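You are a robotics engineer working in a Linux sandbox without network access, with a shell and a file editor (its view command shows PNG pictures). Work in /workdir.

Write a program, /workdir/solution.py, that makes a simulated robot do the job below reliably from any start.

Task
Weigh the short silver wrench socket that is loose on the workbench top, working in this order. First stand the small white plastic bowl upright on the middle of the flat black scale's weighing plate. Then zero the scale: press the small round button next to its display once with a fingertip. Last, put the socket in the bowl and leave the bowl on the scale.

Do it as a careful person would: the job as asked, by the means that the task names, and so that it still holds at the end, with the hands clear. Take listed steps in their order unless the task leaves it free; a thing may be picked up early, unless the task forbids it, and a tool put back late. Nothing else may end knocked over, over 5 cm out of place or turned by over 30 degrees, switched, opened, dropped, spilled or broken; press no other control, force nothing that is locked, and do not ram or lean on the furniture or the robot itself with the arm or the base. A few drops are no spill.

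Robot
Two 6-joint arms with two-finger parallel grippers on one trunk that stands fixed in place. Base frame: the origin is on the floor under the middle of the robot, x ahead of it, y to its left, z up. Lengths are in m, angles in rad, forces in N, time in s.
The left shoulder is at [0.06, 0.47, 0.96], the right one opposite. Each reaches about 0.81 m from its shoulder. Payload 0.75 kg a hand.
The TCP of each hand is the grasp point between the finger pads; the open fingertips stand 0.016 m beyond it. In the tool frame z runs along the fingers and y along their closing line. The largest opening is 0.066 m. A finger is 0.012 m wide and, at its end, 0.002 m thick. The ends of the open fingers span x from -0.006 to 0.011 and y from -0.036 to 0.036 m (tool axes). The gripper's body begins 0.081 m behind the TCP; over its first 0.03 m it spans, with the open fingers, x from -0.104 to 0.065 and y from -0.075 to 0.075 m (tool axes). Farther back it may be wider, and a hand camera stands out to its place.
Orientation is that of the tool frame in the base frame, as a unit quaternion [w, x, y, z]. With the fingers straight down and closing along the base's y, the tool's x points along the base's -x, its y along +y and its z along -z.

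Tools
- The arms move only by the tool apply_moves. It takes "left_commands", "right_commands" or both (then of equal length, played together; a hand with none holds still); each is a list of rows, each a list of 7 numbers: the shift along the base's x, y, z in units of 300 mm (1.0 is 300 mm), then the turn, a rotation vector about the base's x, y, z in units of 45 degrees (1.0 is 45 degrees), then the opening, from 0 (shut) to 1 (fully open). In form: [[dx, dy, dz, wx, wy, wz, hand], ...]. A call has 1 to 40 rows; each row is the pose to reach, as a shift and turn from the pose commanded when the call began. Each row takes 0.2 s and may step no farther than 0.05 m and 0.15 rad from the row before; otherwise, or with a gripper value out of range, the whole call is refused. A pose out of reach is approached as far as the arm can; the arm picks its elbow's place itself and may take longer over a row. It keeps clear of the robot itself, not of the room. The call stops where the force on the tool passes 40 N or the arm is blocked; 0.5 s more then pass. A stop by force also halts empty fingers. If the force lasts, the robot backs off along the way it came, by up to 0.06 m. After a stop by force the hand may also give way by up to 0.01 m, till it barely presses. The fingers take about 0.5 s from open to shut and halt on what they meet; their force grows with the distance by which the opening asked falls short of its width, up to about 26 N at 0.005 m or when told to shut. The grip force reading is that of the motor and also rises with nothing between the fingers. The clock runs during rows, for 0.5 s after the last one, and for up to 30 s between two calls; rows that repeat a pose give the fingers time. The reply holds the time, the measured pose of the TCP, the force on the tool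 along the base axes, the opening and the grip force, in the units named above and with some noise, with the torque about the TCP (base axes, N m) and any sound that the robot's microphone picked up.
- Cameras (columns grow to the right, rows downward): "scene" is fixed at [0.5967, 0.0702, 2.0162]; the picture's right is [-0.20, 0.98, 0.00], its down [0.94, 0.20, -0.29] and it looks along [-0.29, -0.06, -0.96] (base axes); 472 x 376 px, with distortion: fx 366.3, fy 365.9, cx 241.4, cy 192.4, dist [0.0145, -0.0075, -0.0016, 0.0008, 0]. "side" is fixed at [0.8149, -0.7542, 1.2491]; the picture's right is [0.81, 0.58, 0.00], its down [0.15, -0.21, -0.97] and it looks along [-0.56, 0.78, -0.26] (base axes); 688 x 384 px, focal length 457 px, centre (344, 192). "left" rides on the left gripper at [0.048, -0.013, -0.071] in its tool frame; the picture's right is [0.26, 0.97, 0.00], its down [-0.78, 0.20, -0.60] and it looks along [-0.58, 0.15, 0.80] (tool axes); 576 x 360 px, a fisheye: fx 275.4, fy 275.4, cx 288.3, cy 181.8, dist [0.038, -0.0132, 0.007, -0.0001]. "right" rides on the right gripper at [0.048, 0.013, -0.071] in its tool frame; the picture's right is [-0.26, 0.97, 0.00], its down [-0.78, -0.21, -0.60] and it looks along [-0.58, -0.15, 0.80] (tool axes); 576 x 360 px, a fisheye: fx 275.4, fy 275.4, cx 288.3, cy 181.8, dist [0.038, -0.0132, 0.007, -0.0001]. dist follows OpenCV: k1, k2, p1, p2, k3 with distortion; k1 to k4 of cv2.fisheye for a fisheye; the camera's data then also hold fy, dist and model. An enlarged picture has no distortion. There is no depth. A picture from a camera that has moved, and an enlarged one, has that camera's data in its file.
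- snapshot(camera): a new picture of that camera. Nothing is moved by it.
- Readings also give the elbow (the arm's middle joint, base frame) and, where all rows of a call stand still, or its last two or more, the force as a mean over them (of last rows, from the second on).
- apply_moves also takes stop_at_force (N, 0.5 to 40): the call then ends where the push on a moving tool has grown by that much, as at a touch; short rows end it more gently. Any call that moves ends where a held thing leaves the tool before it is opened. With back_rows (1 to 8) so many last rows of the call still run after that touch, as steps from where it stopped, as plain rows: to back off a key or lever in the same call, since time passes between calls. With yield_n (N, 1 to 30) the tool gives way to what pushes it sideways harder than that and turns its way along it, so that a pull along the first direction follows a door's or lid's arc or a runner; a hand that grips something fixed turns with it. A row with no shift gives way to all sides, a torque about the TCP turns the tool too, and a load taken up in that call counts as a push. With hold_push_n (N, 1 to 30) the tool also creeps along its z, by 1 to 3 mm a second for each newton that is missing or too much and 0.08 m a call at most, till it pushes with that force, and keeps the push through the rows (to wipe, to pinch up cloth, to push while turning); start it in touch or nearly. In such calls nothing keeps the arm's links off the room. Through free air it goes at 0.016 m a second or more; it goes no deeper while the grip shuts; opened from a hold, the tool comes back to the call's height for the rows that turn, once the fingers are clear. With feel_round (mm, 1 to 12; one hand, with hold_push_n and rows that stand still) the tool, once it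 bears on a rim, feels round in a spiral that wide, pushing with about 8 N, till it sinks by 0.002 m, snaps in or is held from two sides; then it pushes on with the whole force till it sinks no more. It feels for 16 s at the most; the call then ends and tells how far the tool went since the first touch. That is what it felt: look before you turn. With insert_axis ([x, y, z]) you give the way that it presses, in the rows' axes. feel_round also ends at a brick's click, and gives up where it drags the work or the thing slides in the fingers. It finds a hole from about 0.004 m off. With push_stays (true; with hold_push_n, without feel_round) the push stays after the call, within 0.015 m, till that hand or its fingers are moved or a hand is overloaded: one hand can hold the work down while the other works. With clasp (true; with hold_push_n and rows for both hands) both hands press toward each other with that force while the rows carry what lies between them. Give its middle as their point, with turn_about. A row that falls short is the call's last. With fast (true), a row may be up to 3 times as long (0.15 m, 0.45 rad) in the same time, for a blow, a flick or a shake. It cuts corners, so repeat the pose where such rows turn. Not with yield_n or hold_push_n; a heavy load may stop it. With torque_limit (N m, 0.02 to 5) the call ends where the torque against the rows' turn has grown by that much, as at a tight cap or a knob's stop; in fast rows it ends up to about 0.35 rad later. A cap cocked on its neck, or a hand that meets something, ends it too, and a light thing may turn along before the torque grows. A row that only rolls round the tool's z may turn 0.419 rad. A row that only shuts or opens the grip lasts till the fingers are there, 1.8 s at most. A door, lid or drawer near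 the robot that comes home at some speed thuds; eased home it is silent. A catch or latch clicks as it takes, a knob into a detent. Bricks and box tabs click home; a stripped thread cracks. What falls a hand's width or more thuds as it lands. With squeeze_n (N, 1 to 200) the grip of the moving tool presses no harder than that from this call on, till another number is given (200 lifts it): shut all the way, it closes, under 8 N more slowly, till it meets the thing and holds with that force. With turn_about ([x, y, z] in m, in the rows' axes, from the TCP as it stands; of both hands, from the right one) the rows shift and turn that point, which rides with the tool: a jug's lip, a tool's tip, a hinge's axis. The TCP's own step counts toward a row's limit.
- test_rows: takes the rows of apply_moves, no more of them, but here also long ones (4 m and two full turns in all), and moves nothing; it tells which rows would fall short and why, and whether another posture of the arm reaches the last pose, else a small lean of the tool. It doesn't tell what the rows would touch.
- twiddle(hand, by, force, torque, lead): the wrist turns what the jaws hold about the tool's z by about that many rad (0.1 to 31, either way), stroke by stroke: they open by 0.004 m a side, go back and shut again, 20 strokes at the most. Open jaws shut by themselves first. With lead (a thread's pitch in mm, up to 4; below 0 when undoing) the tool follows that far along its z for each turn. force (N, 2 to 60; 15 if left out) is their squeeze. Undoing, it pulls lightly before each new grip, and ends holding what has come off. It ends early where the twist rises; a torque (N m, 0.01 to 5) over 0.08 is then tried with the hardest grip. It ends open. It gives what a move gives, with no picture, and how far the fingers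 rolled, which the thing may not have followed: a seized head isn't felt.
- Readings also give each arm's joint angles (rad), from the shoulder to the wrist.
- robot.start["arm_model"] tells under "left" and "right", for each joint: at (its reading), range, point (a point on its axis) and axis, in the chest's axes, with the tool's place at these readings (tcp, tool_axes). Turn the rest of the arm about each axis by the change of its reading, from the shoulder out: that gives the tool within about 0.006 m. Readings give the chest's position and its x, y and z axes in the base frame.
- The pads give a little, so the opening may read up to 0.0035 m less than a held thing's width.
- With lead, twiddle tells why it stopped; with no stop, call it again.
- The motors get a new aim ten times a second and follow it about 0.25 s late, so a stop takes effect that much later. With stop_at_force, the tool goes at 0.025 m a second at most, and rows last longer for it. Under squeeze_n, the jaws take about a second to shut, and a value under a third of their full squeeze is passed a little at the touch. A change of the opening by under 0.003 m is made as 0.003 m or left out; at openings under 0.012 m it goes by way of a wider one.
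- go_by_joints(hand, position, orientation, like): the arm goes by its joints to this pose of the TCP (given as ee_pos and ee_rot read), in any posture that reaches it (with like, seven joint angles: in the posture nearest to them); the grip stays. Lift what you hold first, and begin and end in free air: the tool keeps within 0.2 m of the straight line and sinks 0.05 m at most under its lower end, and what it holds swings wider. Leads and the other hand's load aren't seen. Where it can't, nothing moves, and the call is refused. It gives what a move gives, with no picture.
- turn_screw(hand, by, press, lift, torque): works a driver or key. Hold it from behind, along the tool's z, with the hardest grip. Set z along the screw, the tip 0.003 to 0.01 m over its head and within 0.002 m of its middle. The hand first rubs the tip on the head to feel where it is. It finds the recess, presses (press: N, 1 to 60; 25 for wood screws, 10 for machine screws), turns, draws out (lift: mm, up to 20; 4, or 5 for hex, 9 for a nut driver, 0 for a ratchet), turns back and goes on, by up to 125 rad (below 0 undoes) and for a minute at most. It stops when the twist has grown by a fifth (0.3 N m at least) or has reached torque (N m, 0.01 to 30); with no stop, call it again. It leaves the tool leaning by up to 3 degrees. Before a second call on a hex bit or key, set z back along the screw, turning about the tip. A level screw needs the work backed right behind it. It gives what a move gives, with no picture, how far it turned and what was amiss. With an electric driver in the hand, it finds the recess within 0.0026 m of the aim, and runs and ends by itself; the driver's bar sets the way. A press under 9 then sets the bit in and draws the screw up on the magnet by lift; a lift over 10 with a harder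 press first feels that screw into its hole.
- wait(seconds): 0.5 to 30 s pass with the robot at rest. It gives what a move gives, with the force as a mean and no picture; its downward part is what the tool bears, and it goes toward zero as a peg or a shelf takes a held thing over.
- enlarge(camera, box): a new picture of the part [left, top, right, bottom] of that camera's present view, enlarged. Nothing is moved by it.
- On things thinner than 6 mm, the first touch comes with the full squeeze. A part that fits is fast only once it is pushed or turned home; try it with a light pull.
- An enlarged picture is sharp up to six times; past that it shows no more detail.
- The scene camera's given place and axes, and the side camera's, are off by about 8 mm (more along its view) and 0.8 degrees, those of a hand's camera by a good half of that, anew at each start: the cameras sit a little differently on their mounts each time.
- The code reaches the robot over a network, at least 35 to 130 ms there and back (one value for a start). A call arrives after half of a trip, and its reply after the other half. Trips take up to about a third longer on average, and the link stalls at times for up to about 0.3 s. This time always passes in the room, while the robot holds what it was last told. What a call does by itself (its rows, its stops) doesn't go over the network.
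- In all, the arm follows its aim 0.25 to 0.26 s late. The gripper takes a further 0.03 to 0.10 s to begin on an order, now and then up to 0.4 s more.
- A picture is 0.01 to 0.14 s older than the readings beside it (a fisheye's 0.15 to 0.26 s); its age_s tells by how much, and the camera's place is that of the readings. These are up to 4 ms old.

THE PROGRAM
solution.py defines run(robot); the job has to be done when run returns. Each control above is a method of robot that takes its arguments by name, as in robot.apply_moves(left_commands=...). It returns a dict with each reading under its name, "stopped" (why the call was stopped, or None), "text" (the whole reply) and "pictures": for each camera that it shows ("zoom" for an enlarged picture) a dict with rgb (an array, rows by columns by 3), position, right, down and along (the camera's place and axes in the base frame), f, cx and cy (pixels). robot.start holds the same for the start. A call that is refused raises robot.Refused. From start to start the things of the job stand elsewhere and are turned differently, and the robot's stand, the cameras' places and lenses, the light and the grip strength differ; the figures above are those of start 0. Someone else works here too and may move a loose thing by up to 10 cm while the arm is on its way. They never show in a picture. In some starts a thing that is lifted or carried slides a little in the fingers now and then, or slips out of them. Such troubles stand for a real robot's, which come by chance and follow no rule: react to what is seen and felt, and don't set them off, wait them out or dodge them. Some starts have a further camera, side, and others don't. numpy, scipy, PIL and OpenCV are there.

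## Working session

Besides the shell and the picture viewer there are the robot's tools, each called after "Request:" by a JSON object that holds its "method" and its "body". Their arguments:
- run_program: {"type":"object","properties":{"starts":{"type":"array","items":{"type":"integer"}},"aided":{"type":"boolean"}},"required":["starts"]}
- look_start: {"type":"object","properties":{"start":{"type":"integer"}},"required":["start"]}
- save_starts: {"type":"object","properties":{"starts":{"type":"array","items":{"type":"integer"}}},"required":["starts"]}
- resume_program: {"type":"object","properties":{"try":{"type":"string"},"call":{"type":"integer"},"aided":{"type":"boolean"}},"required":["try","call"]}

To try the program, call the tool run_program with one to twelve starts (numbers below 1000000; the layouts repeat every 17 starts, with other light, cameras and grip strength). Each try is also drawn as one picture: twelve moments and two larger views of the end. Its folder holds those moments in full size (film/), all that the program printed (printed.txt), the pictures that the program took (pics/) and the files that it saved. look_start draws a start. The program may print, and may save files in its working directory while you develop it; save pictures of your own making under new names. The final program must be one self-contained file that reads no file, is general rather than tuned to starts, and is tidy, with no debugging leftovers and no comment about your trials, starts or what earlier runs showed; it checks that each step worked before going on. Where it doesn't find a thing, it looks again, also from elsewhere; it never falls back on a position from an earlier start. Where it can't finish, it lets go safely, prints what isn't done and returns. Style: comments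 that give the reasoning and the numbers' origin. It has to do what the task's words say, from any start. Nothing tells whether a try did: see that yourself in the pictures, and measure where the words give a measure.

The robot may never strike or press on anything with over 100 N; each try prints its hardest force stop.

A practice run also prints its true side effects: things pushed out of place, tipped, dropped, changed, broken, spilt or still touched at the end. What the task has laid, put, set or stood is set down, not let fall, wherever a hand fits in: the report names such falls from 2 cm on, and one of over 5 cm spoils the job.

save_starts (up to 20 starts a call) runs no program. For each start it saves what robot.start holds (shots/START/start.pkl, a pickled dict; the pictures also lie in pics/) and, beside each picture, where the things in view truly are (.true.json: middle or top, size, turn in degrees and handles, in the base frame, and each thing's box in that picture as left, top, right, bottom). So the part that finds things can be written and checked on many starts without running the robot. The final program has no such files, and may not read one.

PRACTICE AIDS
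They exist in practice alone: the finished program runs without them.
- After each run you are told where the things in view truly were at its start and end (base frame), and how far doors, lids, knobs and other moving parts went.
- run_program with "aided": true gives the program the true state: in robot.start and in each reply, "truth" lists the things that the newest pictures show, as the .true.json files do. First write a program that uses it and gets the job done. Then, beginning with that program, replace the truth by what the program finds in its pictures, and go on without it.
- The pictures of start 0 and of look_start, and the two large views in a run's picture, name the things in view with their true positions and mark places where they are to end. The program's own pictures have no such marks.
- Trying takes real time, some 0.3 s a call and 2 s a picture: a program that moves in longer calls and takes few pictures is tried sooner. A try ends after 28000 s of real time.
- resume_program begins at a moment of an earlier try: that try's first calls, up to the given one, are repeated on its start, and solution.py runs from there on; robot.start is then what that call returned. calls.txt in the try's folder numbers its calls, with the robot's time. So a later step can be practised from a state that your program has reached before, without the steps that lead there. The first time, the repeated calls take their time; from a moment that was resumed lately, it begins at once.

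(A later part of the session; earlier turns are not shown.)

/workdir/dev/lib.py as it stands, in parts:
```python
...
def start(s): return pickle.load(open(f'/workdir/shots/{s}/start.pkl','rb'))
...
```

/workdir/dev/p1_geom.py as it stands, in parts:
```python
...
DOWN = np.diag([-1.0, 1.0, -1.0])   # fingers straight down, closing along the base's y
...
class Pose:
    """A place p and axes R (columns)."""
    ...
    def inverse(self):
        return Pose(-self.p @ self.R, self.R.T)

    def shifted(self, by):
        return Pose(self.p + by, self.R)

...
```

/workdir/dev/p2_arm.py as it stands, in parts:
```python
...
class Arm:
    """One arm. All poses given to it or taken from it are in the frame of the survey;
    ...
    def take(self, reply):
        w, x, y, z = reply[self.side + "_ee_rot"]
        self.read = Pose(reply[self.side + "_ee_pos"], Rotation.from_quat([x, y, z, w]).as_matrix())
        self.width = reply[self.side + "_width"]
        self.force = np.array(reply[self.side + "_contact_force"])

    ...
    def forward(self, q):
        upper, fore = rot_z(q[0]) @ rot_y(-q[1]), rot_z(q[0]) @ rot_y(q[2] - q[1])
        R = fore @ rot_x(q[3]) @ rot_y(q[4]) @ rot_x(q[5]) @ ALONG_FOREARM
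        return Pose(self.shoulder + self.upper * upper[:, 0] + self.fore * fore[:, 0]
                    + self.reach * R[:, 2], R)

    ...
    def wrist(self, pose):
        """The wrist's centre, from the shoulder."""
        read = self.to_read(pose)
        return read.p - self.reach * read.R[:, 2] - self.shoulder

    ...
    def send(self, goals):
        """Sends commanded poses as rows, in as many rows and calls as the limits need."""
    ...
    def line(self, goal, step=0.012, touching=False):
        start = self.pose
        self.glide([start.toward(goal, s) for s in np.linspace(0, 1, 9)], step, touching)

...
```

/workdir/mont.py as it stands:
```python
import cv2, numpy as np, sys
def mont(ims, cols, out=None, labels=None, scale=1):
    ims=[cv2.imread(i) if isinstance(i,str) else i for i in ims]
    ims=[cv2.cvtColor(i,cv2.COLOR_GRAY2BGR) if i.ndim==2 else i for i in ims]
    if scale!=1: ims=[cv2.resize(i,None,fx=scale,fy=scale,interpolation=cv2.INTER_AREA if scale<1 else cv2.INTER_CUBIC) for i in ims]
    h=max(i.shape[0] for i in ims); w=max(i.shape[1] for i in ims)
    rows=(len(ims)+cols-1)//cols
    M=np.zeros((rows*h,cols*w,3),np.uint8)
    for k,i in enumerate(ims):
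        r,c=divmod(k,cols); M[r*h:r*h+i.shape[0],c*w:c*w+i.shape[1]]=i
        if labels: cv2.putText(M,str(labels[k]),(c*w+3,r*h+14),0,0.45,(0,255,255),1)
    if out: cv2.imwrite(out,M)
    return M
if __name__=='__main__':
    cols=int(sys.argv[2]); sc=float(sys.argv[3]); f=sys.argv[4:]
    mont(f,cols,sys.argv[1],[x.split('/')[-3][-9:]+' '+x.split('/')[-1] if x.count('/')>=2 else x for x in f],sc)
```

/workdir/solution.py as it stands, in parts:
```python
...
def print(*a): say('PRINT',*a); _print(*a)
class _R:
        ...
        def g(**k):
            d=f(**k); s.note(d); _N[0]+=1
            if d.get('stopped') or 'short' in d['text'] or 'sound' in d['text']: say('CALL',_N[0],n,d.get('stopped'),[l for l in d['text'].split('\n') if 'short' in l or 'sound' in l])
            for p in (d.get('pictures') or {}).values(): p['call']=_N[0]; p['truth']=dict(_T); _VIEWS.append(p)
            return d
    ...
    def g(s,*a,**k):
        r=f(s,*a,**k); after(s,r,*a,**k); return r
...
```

```bash
cd /workdir; for s in 3 4; do echo "== $s"; sed -n '/zero? True/,$p' runs/009_start$s/log.txt | sed 's/ F \[[^]]*\]//; s/  */ /g' | cut -c1-170 | head -$((s*10-10)); done; python - <<'E'
import glob,sys
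from mont import mont
a=sorted(glob.glob('runs/009_start3/fit*socket*'))[:4]; b=sorted(glob.glob('runs/009_start4/fit*socket*'))[:8]
mont(a+b,4,'m.png',[x[-14:] for x in a+b],0.65)
E
```

```text
== 3
112.9 zero? True
114.8 move#83 r to [ 472.1 -130.1 1008.9] lean 10 bend 0.63 err [-0.9 0.2 -4.2] top 1.009 w 0.0000
119.3 move#84 r to [ 245.5 -478.3 1170.2] lean 3 bend 1.48 err [-1.4 -0.7 15.5] top 1.171 w 0.0660
119.3 locate#86 socket scene NONE seen 1.00 match 0.71 -guess [-2. 0.7 11.5] tilt 0.0 -true [-11. -14.3 12.5] 0
119.3 locate#87 socket scene NONE seen 1.00 match 0.29 -guess [ 0.6 11.8 -7.4] tilt 0.0 -true [-190.4 270.8 -6.4] 0
119.3 locate#88 socket scene NONE seen 1.00 match 0.26 -guess [-1.4 -9. -7.1] tilt 0.0 -true [-190.4 268. -6. ] 0
119.3 locate#89 socket scene NONE seen 1.00 match 0.29 -guess [ 0.7 2.5 -5.5] tilt 0.0 -true [-190.3 289.5 -4.5] 0
119.3 find socket None
122.5 move#90 l to [ 212.2 562. 1161. ] lean 3 bend 1.48 err [ 1.2 2.3 -1.8] top 1.164 w 0.0660
124.7 move#91 r to [ 210.6 -591.2 1170.2] lean 3 bend 1.48 err [-1.8 -0.2 2.4] top 1.186 w 0.0660
124.7 locate#93 socket scene NONE seen 1.00 match 0.71 -guess [-2.1 0.7 11.7] tilt 0.0 -true [-11.1 -14.3 12.8] 0
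124.7 locate#94 socket scene NONE seen 1.00 match 0.31 -guess [ 1. -10.5 -1.4] tilt 0.0 -true [-190. 248.5 -0.3] 0
124.7 locate#95 socket scene NONE seen 1.00 match 0.29 -guess [ -1.6 13.1 -10.5] tilt 0.1 -true [-190.6 290.1 -9.4] 0
124.7 locate#96 socket scene NONE seen 1.00 match 0.31 -guess [ 0.3 3.4 -11.7] tilt 0.1 -true [-190.7 290.4 -10.6] 0
124.7 find socket None
124.7 PRINT Trying again: the socket is not to be seen.
126.7 grip 0.066 0.066
128.9 move#98 l to [ 247.1 449.1 1161. ] lean 3 bend 1.48 err [-2.6 -0.3 1.5] top 1.161 w 0.0660
129.9 grip 0.066 0.066
132.1 move#100 r to [ 245.5 -478.3 1170.2] lean 3 bend 1.48 err [ 3.2 0.9 -7.5] top 1.172 w 0.0660
== 4
 54.9 zero? True
 56.9 move#44 l to [383. 31.2 995.9] lean 10 bend 0.76 err [-0.2 1.1 1.8] top 0.996 w 0.0000
 61.9 move#45 l to [ 257.1 462.1 1152.6] lean 2 bend 1.48 err [-1.8 -0.3 14.2] top 1.153 w 0.0660
 61.9 locate#47 socket scene OK seen 1.00 match 0.81 -guess [ 0.8 1. 11.6] tilt 0.0 -true [ 0.8 -6. -1.9] 0
 61.9 find socket [ 568.5 -168.1 920.4]
 61.9 plan reach the socket ['right'] 0.0s
 67.2 move#48 r to [ 559.7 -173.4 1003.5] lean 15 bend 0.59 err [ 0. -1.6 -15.9] top 1.165 w 0.0660
 68.2 locate#50 socket hand OK seen 1.00 match 1.00 -guess [-0.3 9.2 15.5] tilt 1.3 -true [0.2 2.1 1.9] 0
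 68.2 adjust r [ 0.3 -9.2 -15.5] [0. 0. 0.]
 69.8 move#51 r to [ 564.1 -170.7 956.2] lean 15 bend 0.62 err [-1.6 0.9 -1.3] top 0.972 w 0.0660
 70.9 locate#53 socket hand OK seen 1.00 match 0.98 -guess [-0.9 0.7 -0.7] tilt 1.4 -true [ -0.3 -6.4 -14.2] 0
 70.9 adjust r [ 1.2 -9.9 -14.8] [0. 0. 0.]
 73.3 move#54 r to [ 568.6 -168.1 924.9] lean 15 bend 0.69 err [ 1. -0.6 1.3] top 0.955 w 0.0500
 73.3 settle [ 1. -0.6 1.3]
 74.7 grip 0.0 0.0256
 76.3 move#56 r to [ 569.5 -168.3 945.4] lean 15 bend 0.62 err [-0.4 0. -0.9] top 0.945 w 0.0256
 77.4 locate#58 socket hand OK seen 0.74 match 0.97 -guess [ 0.2 -0.7 -0.5] tilt 1.2 -true [ -0.5 -6.5 -13.7] 1
 77.4 plan reach into the bowl [0.03] 0.1s
 79.7 CALL 59 apply_moves stopped in row 5 (right hand): the held thing left the tool; the commanded pose is now the measured one []
 79.7 PRINT Trying again: the right arm was stopped: stopped in row 5 (right hand): the held thing left the tool; the commanded pose is now the measured one.
 80.7 grip 0.066 0.066
 81.9 grip 0.02 0.02
 84.3 move#62 r to [ 515.9 -199.8 1072.1] lean 15 bend 0.59 err [ 0.8 1.6 12.3] top 1.072 w 0.0200
 85.5 grip 0.066 0.0658
 89.5 move#64 r to [ 261.2 -479.8 1145. ] lean 0 bend 1.48 err [-5.1 0.4 6.6] top 1.155 w 0.0658
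 89.5 locate#65 socket scene NONE seen 1.00 match 0.33 -guess [ 10.1 -29.2 -2.6] tilt 0.0 -true [ -0.4 -4.3 -15.2] 90
 89.5 locate#67 socket scene NONE seen 1.00 match 0.26 -guess [ -0.4 -10.1 -3.1] tilt 0.1 -true [-195.4 254.9 -15.7] 90
 89.5 locate#68 socket scene NONE seen 1.00 match 0.21 -guess [-3.5 10.6 -7. ] tilt 0.1 -true [-196.5 295.6 -19.5] 90
 89.5 locate#69 socket scene NONE seen 1.00 match 0.36 -guess [ 2.4 -1.5 -0.3] tilt 0.0 -true [ 1.4 -4.5 -12.8] 90
 89.5 locate#70 socket scene NONE seen 1.00 match 0.33 -guess [ -5.2 -3.1 -14.8] tilt 0.1 -true [-266.2 43.9 -27.3] 90
```

View /workdir/m.png

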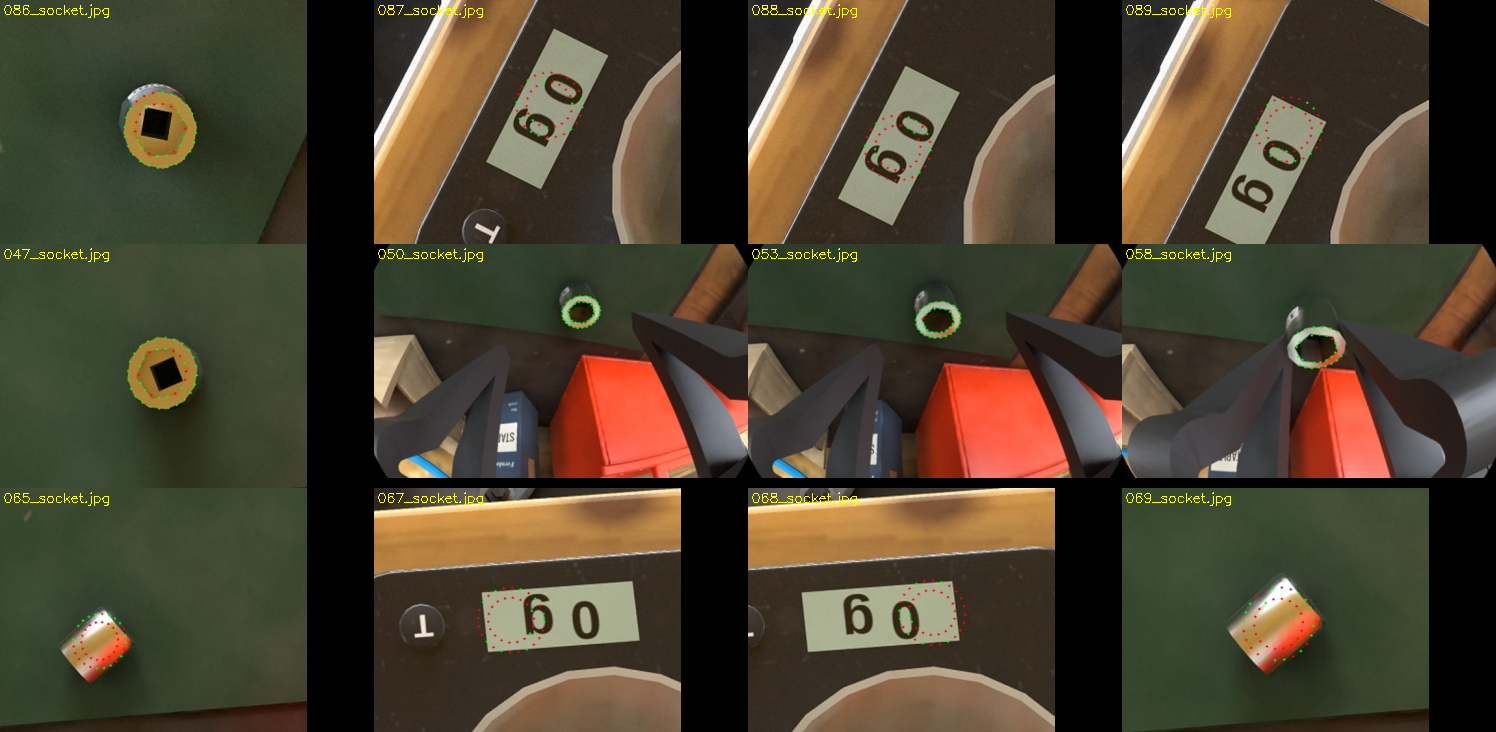

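```bash
cd /workdir/dev; cat > e6.py <<'E'
import re
def run(robot):
    np.set_printoptions(precision=4,suppress=True,linewidth=200)
    a=Arm(robot,'right')
    def probe(tag):
        out=[]
        for d in ([0.8,0,-0.4],[0.3,0.7,-0.4],[0.4,0,0.5]):
            t=robot.test_rows(right_commands=[[*(np.array(d)/0.3),0,0,0,1]])['text']
            mine=np.linalg.norm(a.wrist(a.command.shifted(d)))-0.60586
            out.append((re.findall(r'short by ([\d.]+) m and ([\d.]+)',t),round(float(mine),4)))
        print(tag,out)
    def stretch():
        for bend in (0.6,0.4,0.3,0.2,0.15,0.1,0.15,0.2,0.3,0.5):
            q=np.array([0.3,0.45+bend/2,bend,0,1.6-bend/2,0]); g=a.forward(q)
            if bend==0.6: a.line(g,0.035)
            a.send([g,g]); r=robot.wait(seconds=0.5)
            print(bend,'ik(read)-cmd',a.inverse(a.read)-q,'joints',r['right_joint angles'],(a.read.p-g.p)*1e3)
    probe('start')
    goal=Pose(a.shoulder+[0.2,0,0.2],DOWN)
    r=robot.go_by_joints(hand='right',position=goal.p.tolist(),orientation=[0,0,1,0],like=robot.start['right_joint angles']); a.take(r); print(r['text'][:200],r['clock'],a.read.p-goal.p)
    a.command=goal; probe('if goal'); a.command=a.read; probe('if read'); a.command=goal
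    stretch()
E
cat p1_geom.py p2_arm.py e6.py > ../solution.py
```

```text
(no output)
```

Request:
{"method": "run_program", "body": {"starts": [5], "aided": true}}

```text
start 5: the program ran to its end; ended at 27 s after 31 calls; force stops 0; side effects: none; picture: runs/010_start5/film.png
truly, at the start (base frame, m): plastic bowl middle [0.477, 0.134, 0.938], turned 83.0 degrees; parts scale pan top [0.538, -0.06, 0.918], turned -90.0 degrees; parts scale tare button middle [0.434, -0.115, 0.919], slid to -0.0 (shut 0.0, open 0.002); socket middle [0.613, -0.349, 0.92], turned -170.0 degrees; parts scale middle [0.52, -0.06, 0.909], turned -90.0 degrees; woodworking vise jaw middle [0.325, -0.32, 0.835], slid to 0.0 (shut -0.12, open 0.044)
truly, at the end (base frame, m): plastic bowl middle [0.477, 0.134, 0.938], turned 83.0 degrees; parts scale pan top [0.538, -0.06, 0.918], turned -90.0 degrees; parts scale tare button middle [0.434, -0.115, 0.919], slid to -0.0 (shut 0.0, open 0.002); socket middle [0.613, -0.349, 0.92], turned -170.0 degrees; green mat middle [0.565, -0.36, 0.904], turned -90.0 degrees; staple box middle [0.815, -0.345, 0.965], turned -62.0 degrees; tool caddy middle [0.775, -0.074, 0.995], turned -87.0 degrees; parts scale middle [0.52, -0.06, 0.909], turned -90.0 degrees; pliers jaw middle [0.523, -0.573, 0.908], turned to 0.0 degrees (shut 0.0, open 28.0); combination pliers middle [0.525, -0.593, 0.908], turned -8.0 degrees; woodworking vise jaw middle [0.325, -0.32, 0.835], slid to 0.0 (shut -0.12, open 0.044); wooden box middle [0.99, -0.06, 0.983], turned -90.0 degrees; wooden tote middle [0.825, -0.665, 0.969], turned -80.0 degrees
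truly, parts that move: parts scale tare button slides from 0 (shut) to 2 (open) mm: -0 at the start, -0 to -0 on the way, -0 at the end; woodworking vise jaw slides from -120 (shut) to 44 (open) mm: 0 at the start, 0 to 0 on the way, 0 at the end; pliers jaw turns from 0 (shut) to 28 (open) degrees: 0 at the start, 0 to 0 on the way, 0 at the end; woodworking vise handle turns from 0 (shut) to 360 (open) degrees: 0 at the start, 0 to 0 on the way, 0 at the end
start [([('0.689', '0.0')], 0.4579), ([('0.761', '0.0')], 0.5595), ([('0.609', '0.0')], 0.5352)]
clock: 2.1
left_ee_pos: [0.2713, 0.1032, 1.1621]
left_ee_rot: [-0.003, 0.0, 1.0, 0.006]
left_contact_force: [-4.2, 8.3, -7.8]
left_moment: [-0.3, -0.1, 0.0]
left_width: 0.0661
left_grasp_force: 0.1
le 2.1 [ 0.0031  0.0011 -0.003 ]
if goal [([('0.484', '0.0')], 0.3941), ([('0.318', '0.0')], 0.2544), ([('0.537', '0.0')], 0.4756)]
if read [([('0.484', '0.0')], 0.4008), ([('0.318', '0.0')], 0.2592), ([('0.537', '0.0')], 0.4769)]
0.6 ik(read)-cmd [-0.0009 -0.0175 -0.0048  0.0008  0.0049 -0.0021] joints [0.3, 0.644, 0.0, 0.791, -0.002, 1.306, -0.002] [ 1.0113 -0.1267 -9.1576]
0.4 ik(read)-cmd [-0.0003 -0.007   0.0154  0.0005 -0.0047 -0.0014] joints [0.3, 0.735, 0.0, 0.607, -0.002, 1.398, -0.003] [-0.3149 -0.1871 -9.6627]
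0.3 ik(read)-cmd [-0.0006  0.0061  0.0419  0.0006 -0.0181 -0.0017] joints [0.298, 0.771, 0.0, 0.531, -0.002, 1.436, -0.003] [ -1.172   -0.6277 -10.1962]
0.2 ik(read)-cmd [-0.0009  0.0089  0.0476  0.0007 -0.021  -0.0019] joints [0.298, 0.817, 0.0, 0.442, -0.002, 1.48, -0.002] [ -0.7419  -0.6702 -10.0765]
0.15 ik(read)-cmd [-0.0008  0.003   0.0348  0.0007 -0.014  -0.0018] joints [0.298, 0.85, 0.0, 0.375, 0.0, 1.513, -0.002] [-0.2414 -0.4412 -9.5205]
0.1 ik(read)-cmd [-0.0006  0.0172  0.0652  0.0006 -0.0303 -0.0016] joints [0.298, 0.859, 0.0, 0.36, 0.0, 1.52, -0.002] [ -0.4162  -0.4118 -10.2   ]
0.15 ik(read)-cmd [-0.0004 -0.0017  0.0272  0.0003 -0.0136 -0.0018] joints [0.298, 0.859, 0.0, 0.358, 0.0, 1.52, -0.002] [ 0.5586 -0.0412 -9.8205]
0.2 ik(read)-cmd [-0.0005 -0.029   0.0082 -0.0005  0.0012 -0.001 ] joints [0.298, 0.853, 0.0, 0.403, 0.0, 1.501, -0.003] [  1.1581  -0.0702 -21.1765]
0.3 ik(read)-cmd [-0.0004 -0.0517 -0.0029 -0.0015  0.0082 -0.0027] joints [0.298, 0.827, 0.0, 0.492, 0.0, 1.459, -0.003] [  2.128    0.0723 -31.6962]
0.5 ik(read)-cmd [-0.0003 -0.0465  0.0062 -0.0016  0.0043 -0.0025] joints [0.298, 0.721, 0.0, 0.705, 0.0, 1.353, -0.003] [  1.2178  -0.1519 -30.9809]
```

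```bash
cd /workdir/dev; ls -la; cat build.sh; cat p1_geom.py; cat p2_arm.py
```

```text
total 168
drwxr-xr-x 2 agent agent  4096 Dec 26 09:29 .
drwxr-xr-x 7 agent agent  4096 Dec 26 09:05 ..
-rw-r--r-- 1 agent agent   541 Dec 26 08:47 an2.py
-rw-r--r-- 1 agent agent   875 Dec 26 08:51 an3.py
-rw-r--r-- 1 agent agent  2490 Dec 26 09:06 an4.py
-rw-r--r-- 1 agent agent   479 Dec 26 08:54 an5.py
-rw-r--r-- 1 agent agent  2769 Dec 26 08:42 base0.py
-rwxr-xr-x 1 agent agent   240 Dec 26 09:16 build.sh
-rw-r--r-- 1 agent agent  1067 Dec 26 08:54 cam0.py
-rw-r--r-- 1 agent agent  3855 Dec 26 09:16 dbg.py
-rw-r--r-- 1 agent agent  1277 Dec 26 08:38 e1.py
-rw-r--r-- 1 agent agent  1028 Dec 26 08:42 e2.py
-rw-r--r-- 1 agent agent  1063 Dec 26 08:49 e3.py
-rw-r--r-- 1 agent agent   940 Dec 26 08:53 e4.py
-rw-r--r-- 1 agent agent  5280 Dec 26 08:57 e5.py
-rw-r--r-- 1 agent agent  1207 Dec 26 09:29 e6.py
-rw-r--r-- 1 agent agent  1587 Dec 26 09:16 lib.py
-rw-r--r-- 1 agent agent  2629 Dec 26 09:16 p1_geom.py
-rw-r--r-- 1 agent agent  7551 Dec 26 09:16 p2_arm.py
-rw-r--r-- 1 agent agent 12046 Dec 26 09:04 p3_vision.py
-rw-r--r-- 1 agent agent  7419 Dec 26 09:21 p4_things.py
-rw-r--r-- 1 agent agent 10079 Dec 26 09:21 p5_room.py
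-rw-r--r-- 1 agent agent 13649 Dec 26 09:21 p6_job.py
-rw-r--r-- 1 agent agent   466 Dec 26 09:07 t2.py
-rw-r--r-- 1 agent agent  1062 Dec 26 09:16 t3.py
-rw-r--r-- 1 agent agent   324 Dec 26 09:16 t4.py
-rw-r--r-- 1 agent agent   966 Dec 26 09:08 t_fing.py
-rw-r--r-- 1 agent agent  2253 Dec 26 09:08 t_fing2.py
-rw-r--r-- 1 agent agent  1538 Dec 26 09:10 t_hand.py
-rw-r--r-- 1 agent agent  1188 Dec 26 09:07 t_scene.py
-rw-r--r-- 1 agent agent  1302 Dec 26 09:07 t_zoom.py
-rw-r--r-- 1 agent agent   362 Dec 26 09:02 view.py
#!/bin/sh
cd /workdir/dev; cat p1_geom.py p2_arm.py p3_vision.py p4_things.py p5_room.py p6_job.py "$@" > ../solution.py; python -m pyflakes ../solution.py 2>/dev/null | head; python -c "import ast;ast.parse(open('../solution.py').read())"
import itertools

import cv2
import numpy as np
from scipy import ndimage
from scipy.spatial import ConvexHull
from scipy.spatial.transform import Rotation

# ----------------------------------------------------------------------------- geometry

UP = np.array([0.0, 0.0, 1.0])
DOWN = np.diag([-1.0, 1.0, -1.0])   # fingers straight down, closing along the base's y


def unit(v):
    v = np.asarray(v, float)
    return v / np.maximum(np.linalg.norm(v, axis=-1, keepdims=True), 1e-12)


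def rot(vector):
    return Rotation.from_rotvec(vector).as_matrix()


def rot_vector(matrix):
    return Rotation.from_matrix(matrix).as_rotvec()


def rot_x(a):
    c, s = np.cos(a), np.sin(a)
    return np.array([[1, 0, 0], [0, c, -s], [0, s, c]])


def rot_y(a):
    c, s = np.cos(a), np.sin(a)
    return np.array([[c, 0, s], [0, 1, 0], [-s, 0, c]])


def rot_z(a):
    c, s = np.cos(a), np.sin(a)
    return np.array([[c, -s, 0], [s, c, 0], [0, 0, 1]])


def align(a, b):
    """The shortest turn that takes direction a to direction b."""
    axis = np.cross(unit(a), unit(b))
    return rot(unit(axis) * np.arctan2(np.linalg.norm(axis), unit(a) @ unit(b)))


def angle(a, b):
    return float(np.arccos(np.clip(unit(a) @ unit(b), -1, 1)))


def bearing(v):
    return float(np.arctan2(v[1], v[0]))


def flat(v):
    return float(np.hypot(v[0], v[1]))


def leaning(heading, lean, roll=0.0):
    """Fingers pointing down and, by `lean`, toward `heading`; then rolled about themselves."""
    return rot_z(heading) @ rot_y(-lean) @ DOWN @ rot_z(roll)


class Pose:
    """A place p and axes R (columns)."""

    def __init__(self, p, R=None):
        self.p = np.array(p, float)
        self.R = np.eye(3) if R is None else np.array(R, float)

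    def __matmul__(self, other):
        return Pose(self.at(other.p), self.R @ other.R)

    def at(self, points):
        return np.asarray(points, float) @ self.R.T + self.p

    def local(self, points):
        return (np.asarray(points, float) - self.p) @ self.R

    def inverse(self):
        return Pose(-self.p @ self.R, self.R.T)

    def shifted(self, by):
        return Pose(self.p + by, self.R)

    def distance(self, other):
        """In metres, a radian counting as 0.3 m: about the ratio of a row's two limits."""
        return max(np.linalg.norm(other.p - self.p), 0.3 * np.linalg.norm(rot_vector(other.R @ self.R.T)))

    def toward(self, other, share):
        turn = rot(share * rot_vector(other.R @ self.R.T))
        return Pose(self.p + share * (other.p - self.p), turn @ self.R)


class Trouble(Exception):
    """A step that cannot be done or did not work."""


# ----------------------------------------------------------------------------- the arms

FULL_OPENING = 0.066
EASY_SPAN = 0.58    # shoulder to wrist; the straight arm's is 0.606
ALONG_FOREARM = np.array([[0.0, 0, 1], [0, 1, 0], [-1, 0, 0]])  # tool axes with a straight wrist
# Half of each joint's dead band (rad; waist, shoulder, elbow, forearm, wrist pitch, wrist roll):
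# friction holds a joint until its command is this far ahead. The shoulder's is worth over a
# centimetre at the tool, so every row is sent ahead by this much in the way the joint is to turn.
DEAD_BAND = np.array([0.002, 0.018, 0.009, 0.003, 0.005, 0.003])
SAG = np.array([0.0, -0.009, 0.008, 0.0, 0.0, 0.0])   # the bands' middles, under gravity


class Arm:
    """One arm. All poses given to it or taken from it are in the frame of the survey;
    `shift` and `skew` hold how the hand truly lies against what its motors read."""

    def __init__(self, robot, side):
        self.robot, self.side = robot, side
        model = robot.start["arm_model"][side]
        joints = np.array(model["point"])
        self.shoulder = joints[1] + robot.start["chest position"]
        self.upper = np.linalg.norm(joints[3] - joints[1])
        self.fore = np.linalg.norm(joints[5] - joints[3])
        self.reach = np.linalg.norm(np.array(model["tcp"]) - joints[5])
        self.shift, self.skew = np.zeros(3), np.eye(3)
        self.sag, self.way = SAG.copy(), np.zeros(6)
        self.take(robot.start)
        self.command = self.read
        self.opening = self.width

    def take(self, reply):
        w, x, y, z = reply[self.side + "_ee_rot"]
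        self.read = Pose(reply[self.side + "_ee_pos"], Rotation.from_quat([x, y, z, w]).as_matrix())
        self.width = reply[self.side + "_width"]
        self.force = np.array(reply[self.side + "_contact_force"])

    @property
    def pose(self):
        return self.to_true(self.read)

    def to_true(self, read):
        return Pose(read.p + self.shift, self.skew @ read.R)

    def to_read(self, pose):
        return Pose(pose.p - self.shift, self.skew.T @ pose.R)

    def inverse(self, read):
        """Waist, upper arm's elevation, elbow's bend and the three wrist angles (elbow up)."""
        wrist = read.p - self.reach * read.R[:, 2] - self.shoulder
        span = np.linalg.norm(wrist)
        waist = bearing(wrist)
        at_shoulder, at_wrist = (
            np.arccos(np.clip((a * a + span * span - b * b) / (2 * a * span), -1, 1))
            for a, b in ((self.upper, self.fore), (self.fore, self.upper)))
        rise, bend = np.arctan2(wrist[2], flat(wrist)) + at_shoulder, at_shoulder + at_wrist
        m = (rot_z(waist) @ rot_y(bend - rise)).T @ read.R @ ALONG_FOREARM.T
        return np.array([waist, rise, bend, np.arctan2(m[1, 0], -m[2, 0]),
                         np.arccos(np.clip(m[0, 0], -1, 1)), np.arctan2(m[0, 1], m[0, 2])])

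    def forward(self, q):
        upper, fore = rot_z(q[0]) @ rot_y(-q[1]), rot_z(q[0]) @ rot_y(q[2] - q[1])
        R = fore @ rot_x(q[3]) @ rot_y(q[4]) @ rot_x(q[5]) @ ALONG_FOREARM
        return Pose(self.shoulder + self.upper * upper[:, 0] + self.fore * fore[:, 0]
                    + self.reach * R[:, 2], R)

    def joints(self, pose):
        return self.inverse(self.to_read(pose))

    def wrist(self, pose):
        """The wrist's centre, from the shoulder."""
        read = self.to_read(pose)
        return read.p - self.reach * read.R[:, 2] - self.shoulder

    def reaches(self, pose):
        """Within the joints' ranges with some room, and the elbow not quite straight."""
        q = self.joints(pose)
        return bool(0.2 <= q[2] < 2.4 and abs(q[3]) < 1.6 and 0.25 < q[4] < 2.1
                    and abs(q[5]) < 2.8)

    def strain(self, pose):
        """A cost for planning: the last centimetres of reach and a twisted wrist are avoided."""
        q = self.joints(pose)
        return (20 * max(0.0, np.linalg.norm(self.wrist(pose)) - EASY_SPAN)
                + 0.3 * abs(q[3]) + 0.1 * abs(q[5]))

    def above(self, pose, height):
        """That much higher, and drawn back as far as the reach asks."""
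        wrist = self.wrist(pose)
        span = max(np.linalg.norm(wrist), EASY_SPAN)
        out = min(flat(wrist), np.sqrt(max(span ** 2 - (wrist[2] + height) ** 2, 0.01)))
        return pose.shifted(unit(wrist * [1, 1, 0]) * (out - flat(wrist)) + height * UP)

    def follow(self, path, touching=False):
        """Runs through joint values, a row each. In free air, what is left over at the end
        corrects the sag; in touch it is the thing's doing and teaches nothing."""
        first = turned = self.inverse(self.read)
        goals = []
        for q in path:
            moves = np.abs(q - turned) > 0.002
            self.way = np.where(moves, np.sign(q - turned), self.way)
            turned = np.where(moves, q, turned)
            sent = q - self.sag + self.way * DEAD_BAND
            sent[2] = max(sent[2], 0.08)
            goals.append(self.forward(sent))
        self.send(goals)
        if not touching:
            now = self.inverse(self.read)
            lag = now - self.inverse(self.command)
            surprise = np.where((now - first) * self.way > 0.003,
                                lag - (self.sag - self.way * DEAD_BAND), 0.0)
            self.sag = np.clip(self.sag + surprise, -0.05, 0.05)

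    def send(self, goals):
        """Sends commanded poses as rows, in as many rows and calls as the limits need."""
        poses, last = [], self.command
        for goal in goals:
            parts = int(last.distance(goal) / 0.042) + 1
            poses += [last.toward(goal, (k + 1) / parts) for k in range(parts)]
            last = goal
        grip = float(np.clip(self.opening / FULL_OPENING, 0, 1))
        while poses:
            rows = []
            while poses and len(rows) < 40:
                turn = rot_vector(poses[0].R @ self.command.R.T)
                if np.linalg.norm(turn) > 2.4:
                    break
                last = poses.pop(0)
                rows.append([*((last.p - self.command.p) / 0.3).tolist(),
                             *(turn / (np.pi / 4)).tolist(), grip])
            reply = self.robot.apply_moves(**{self.side + "_commands": rows})
            self.take(reply)
            if reply["stopped"]:
                self.command, self.way = self.read, np.zeros(6)
                raise Trouble(f"the {self.side} arm was stopped: {reply['stopped']}")
            self.command = last

    def glide(self, poses, step, touching=False):
        """Along poses by about `step` metres a row, starting and ending gently."""
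        gone = np.cumsum([0] + [a.distance(b) + 1e-9 for a, b in zip(poses, poses[1:])])
        t = np.linspace(0, 1, int(1.3 * gone[-1] / step) + 3)[1:]
        marks = gone[-1] * (t - 0.3 * np.sin(2 * np.pi * t) / (2 * np.pi))
        joints = np.array([self.joints(pose) for pose in poses])
        self.follow(np.column_stack([np.interp(marks, gone, q) for q in joints.T]), touching)

    def line(self, goal, step=0.012, touching=False):
        start = self.pose
        self.glide([start.toward(goal, s) for s in np.linspace(0, 1, 9)], step, touching)

    def settle(self, goal, within=0.002):
        """Takes out what the friction has left of the way to a pose."""
        for _ in range(2):
            if np.linalg.norm(goal.p - self.pose.p) > within:
                self.follow([self.joints(goal)] * 2)

    def grip(self, opening):
        self.opening = opening
        self.send([self.command] * 2)
```

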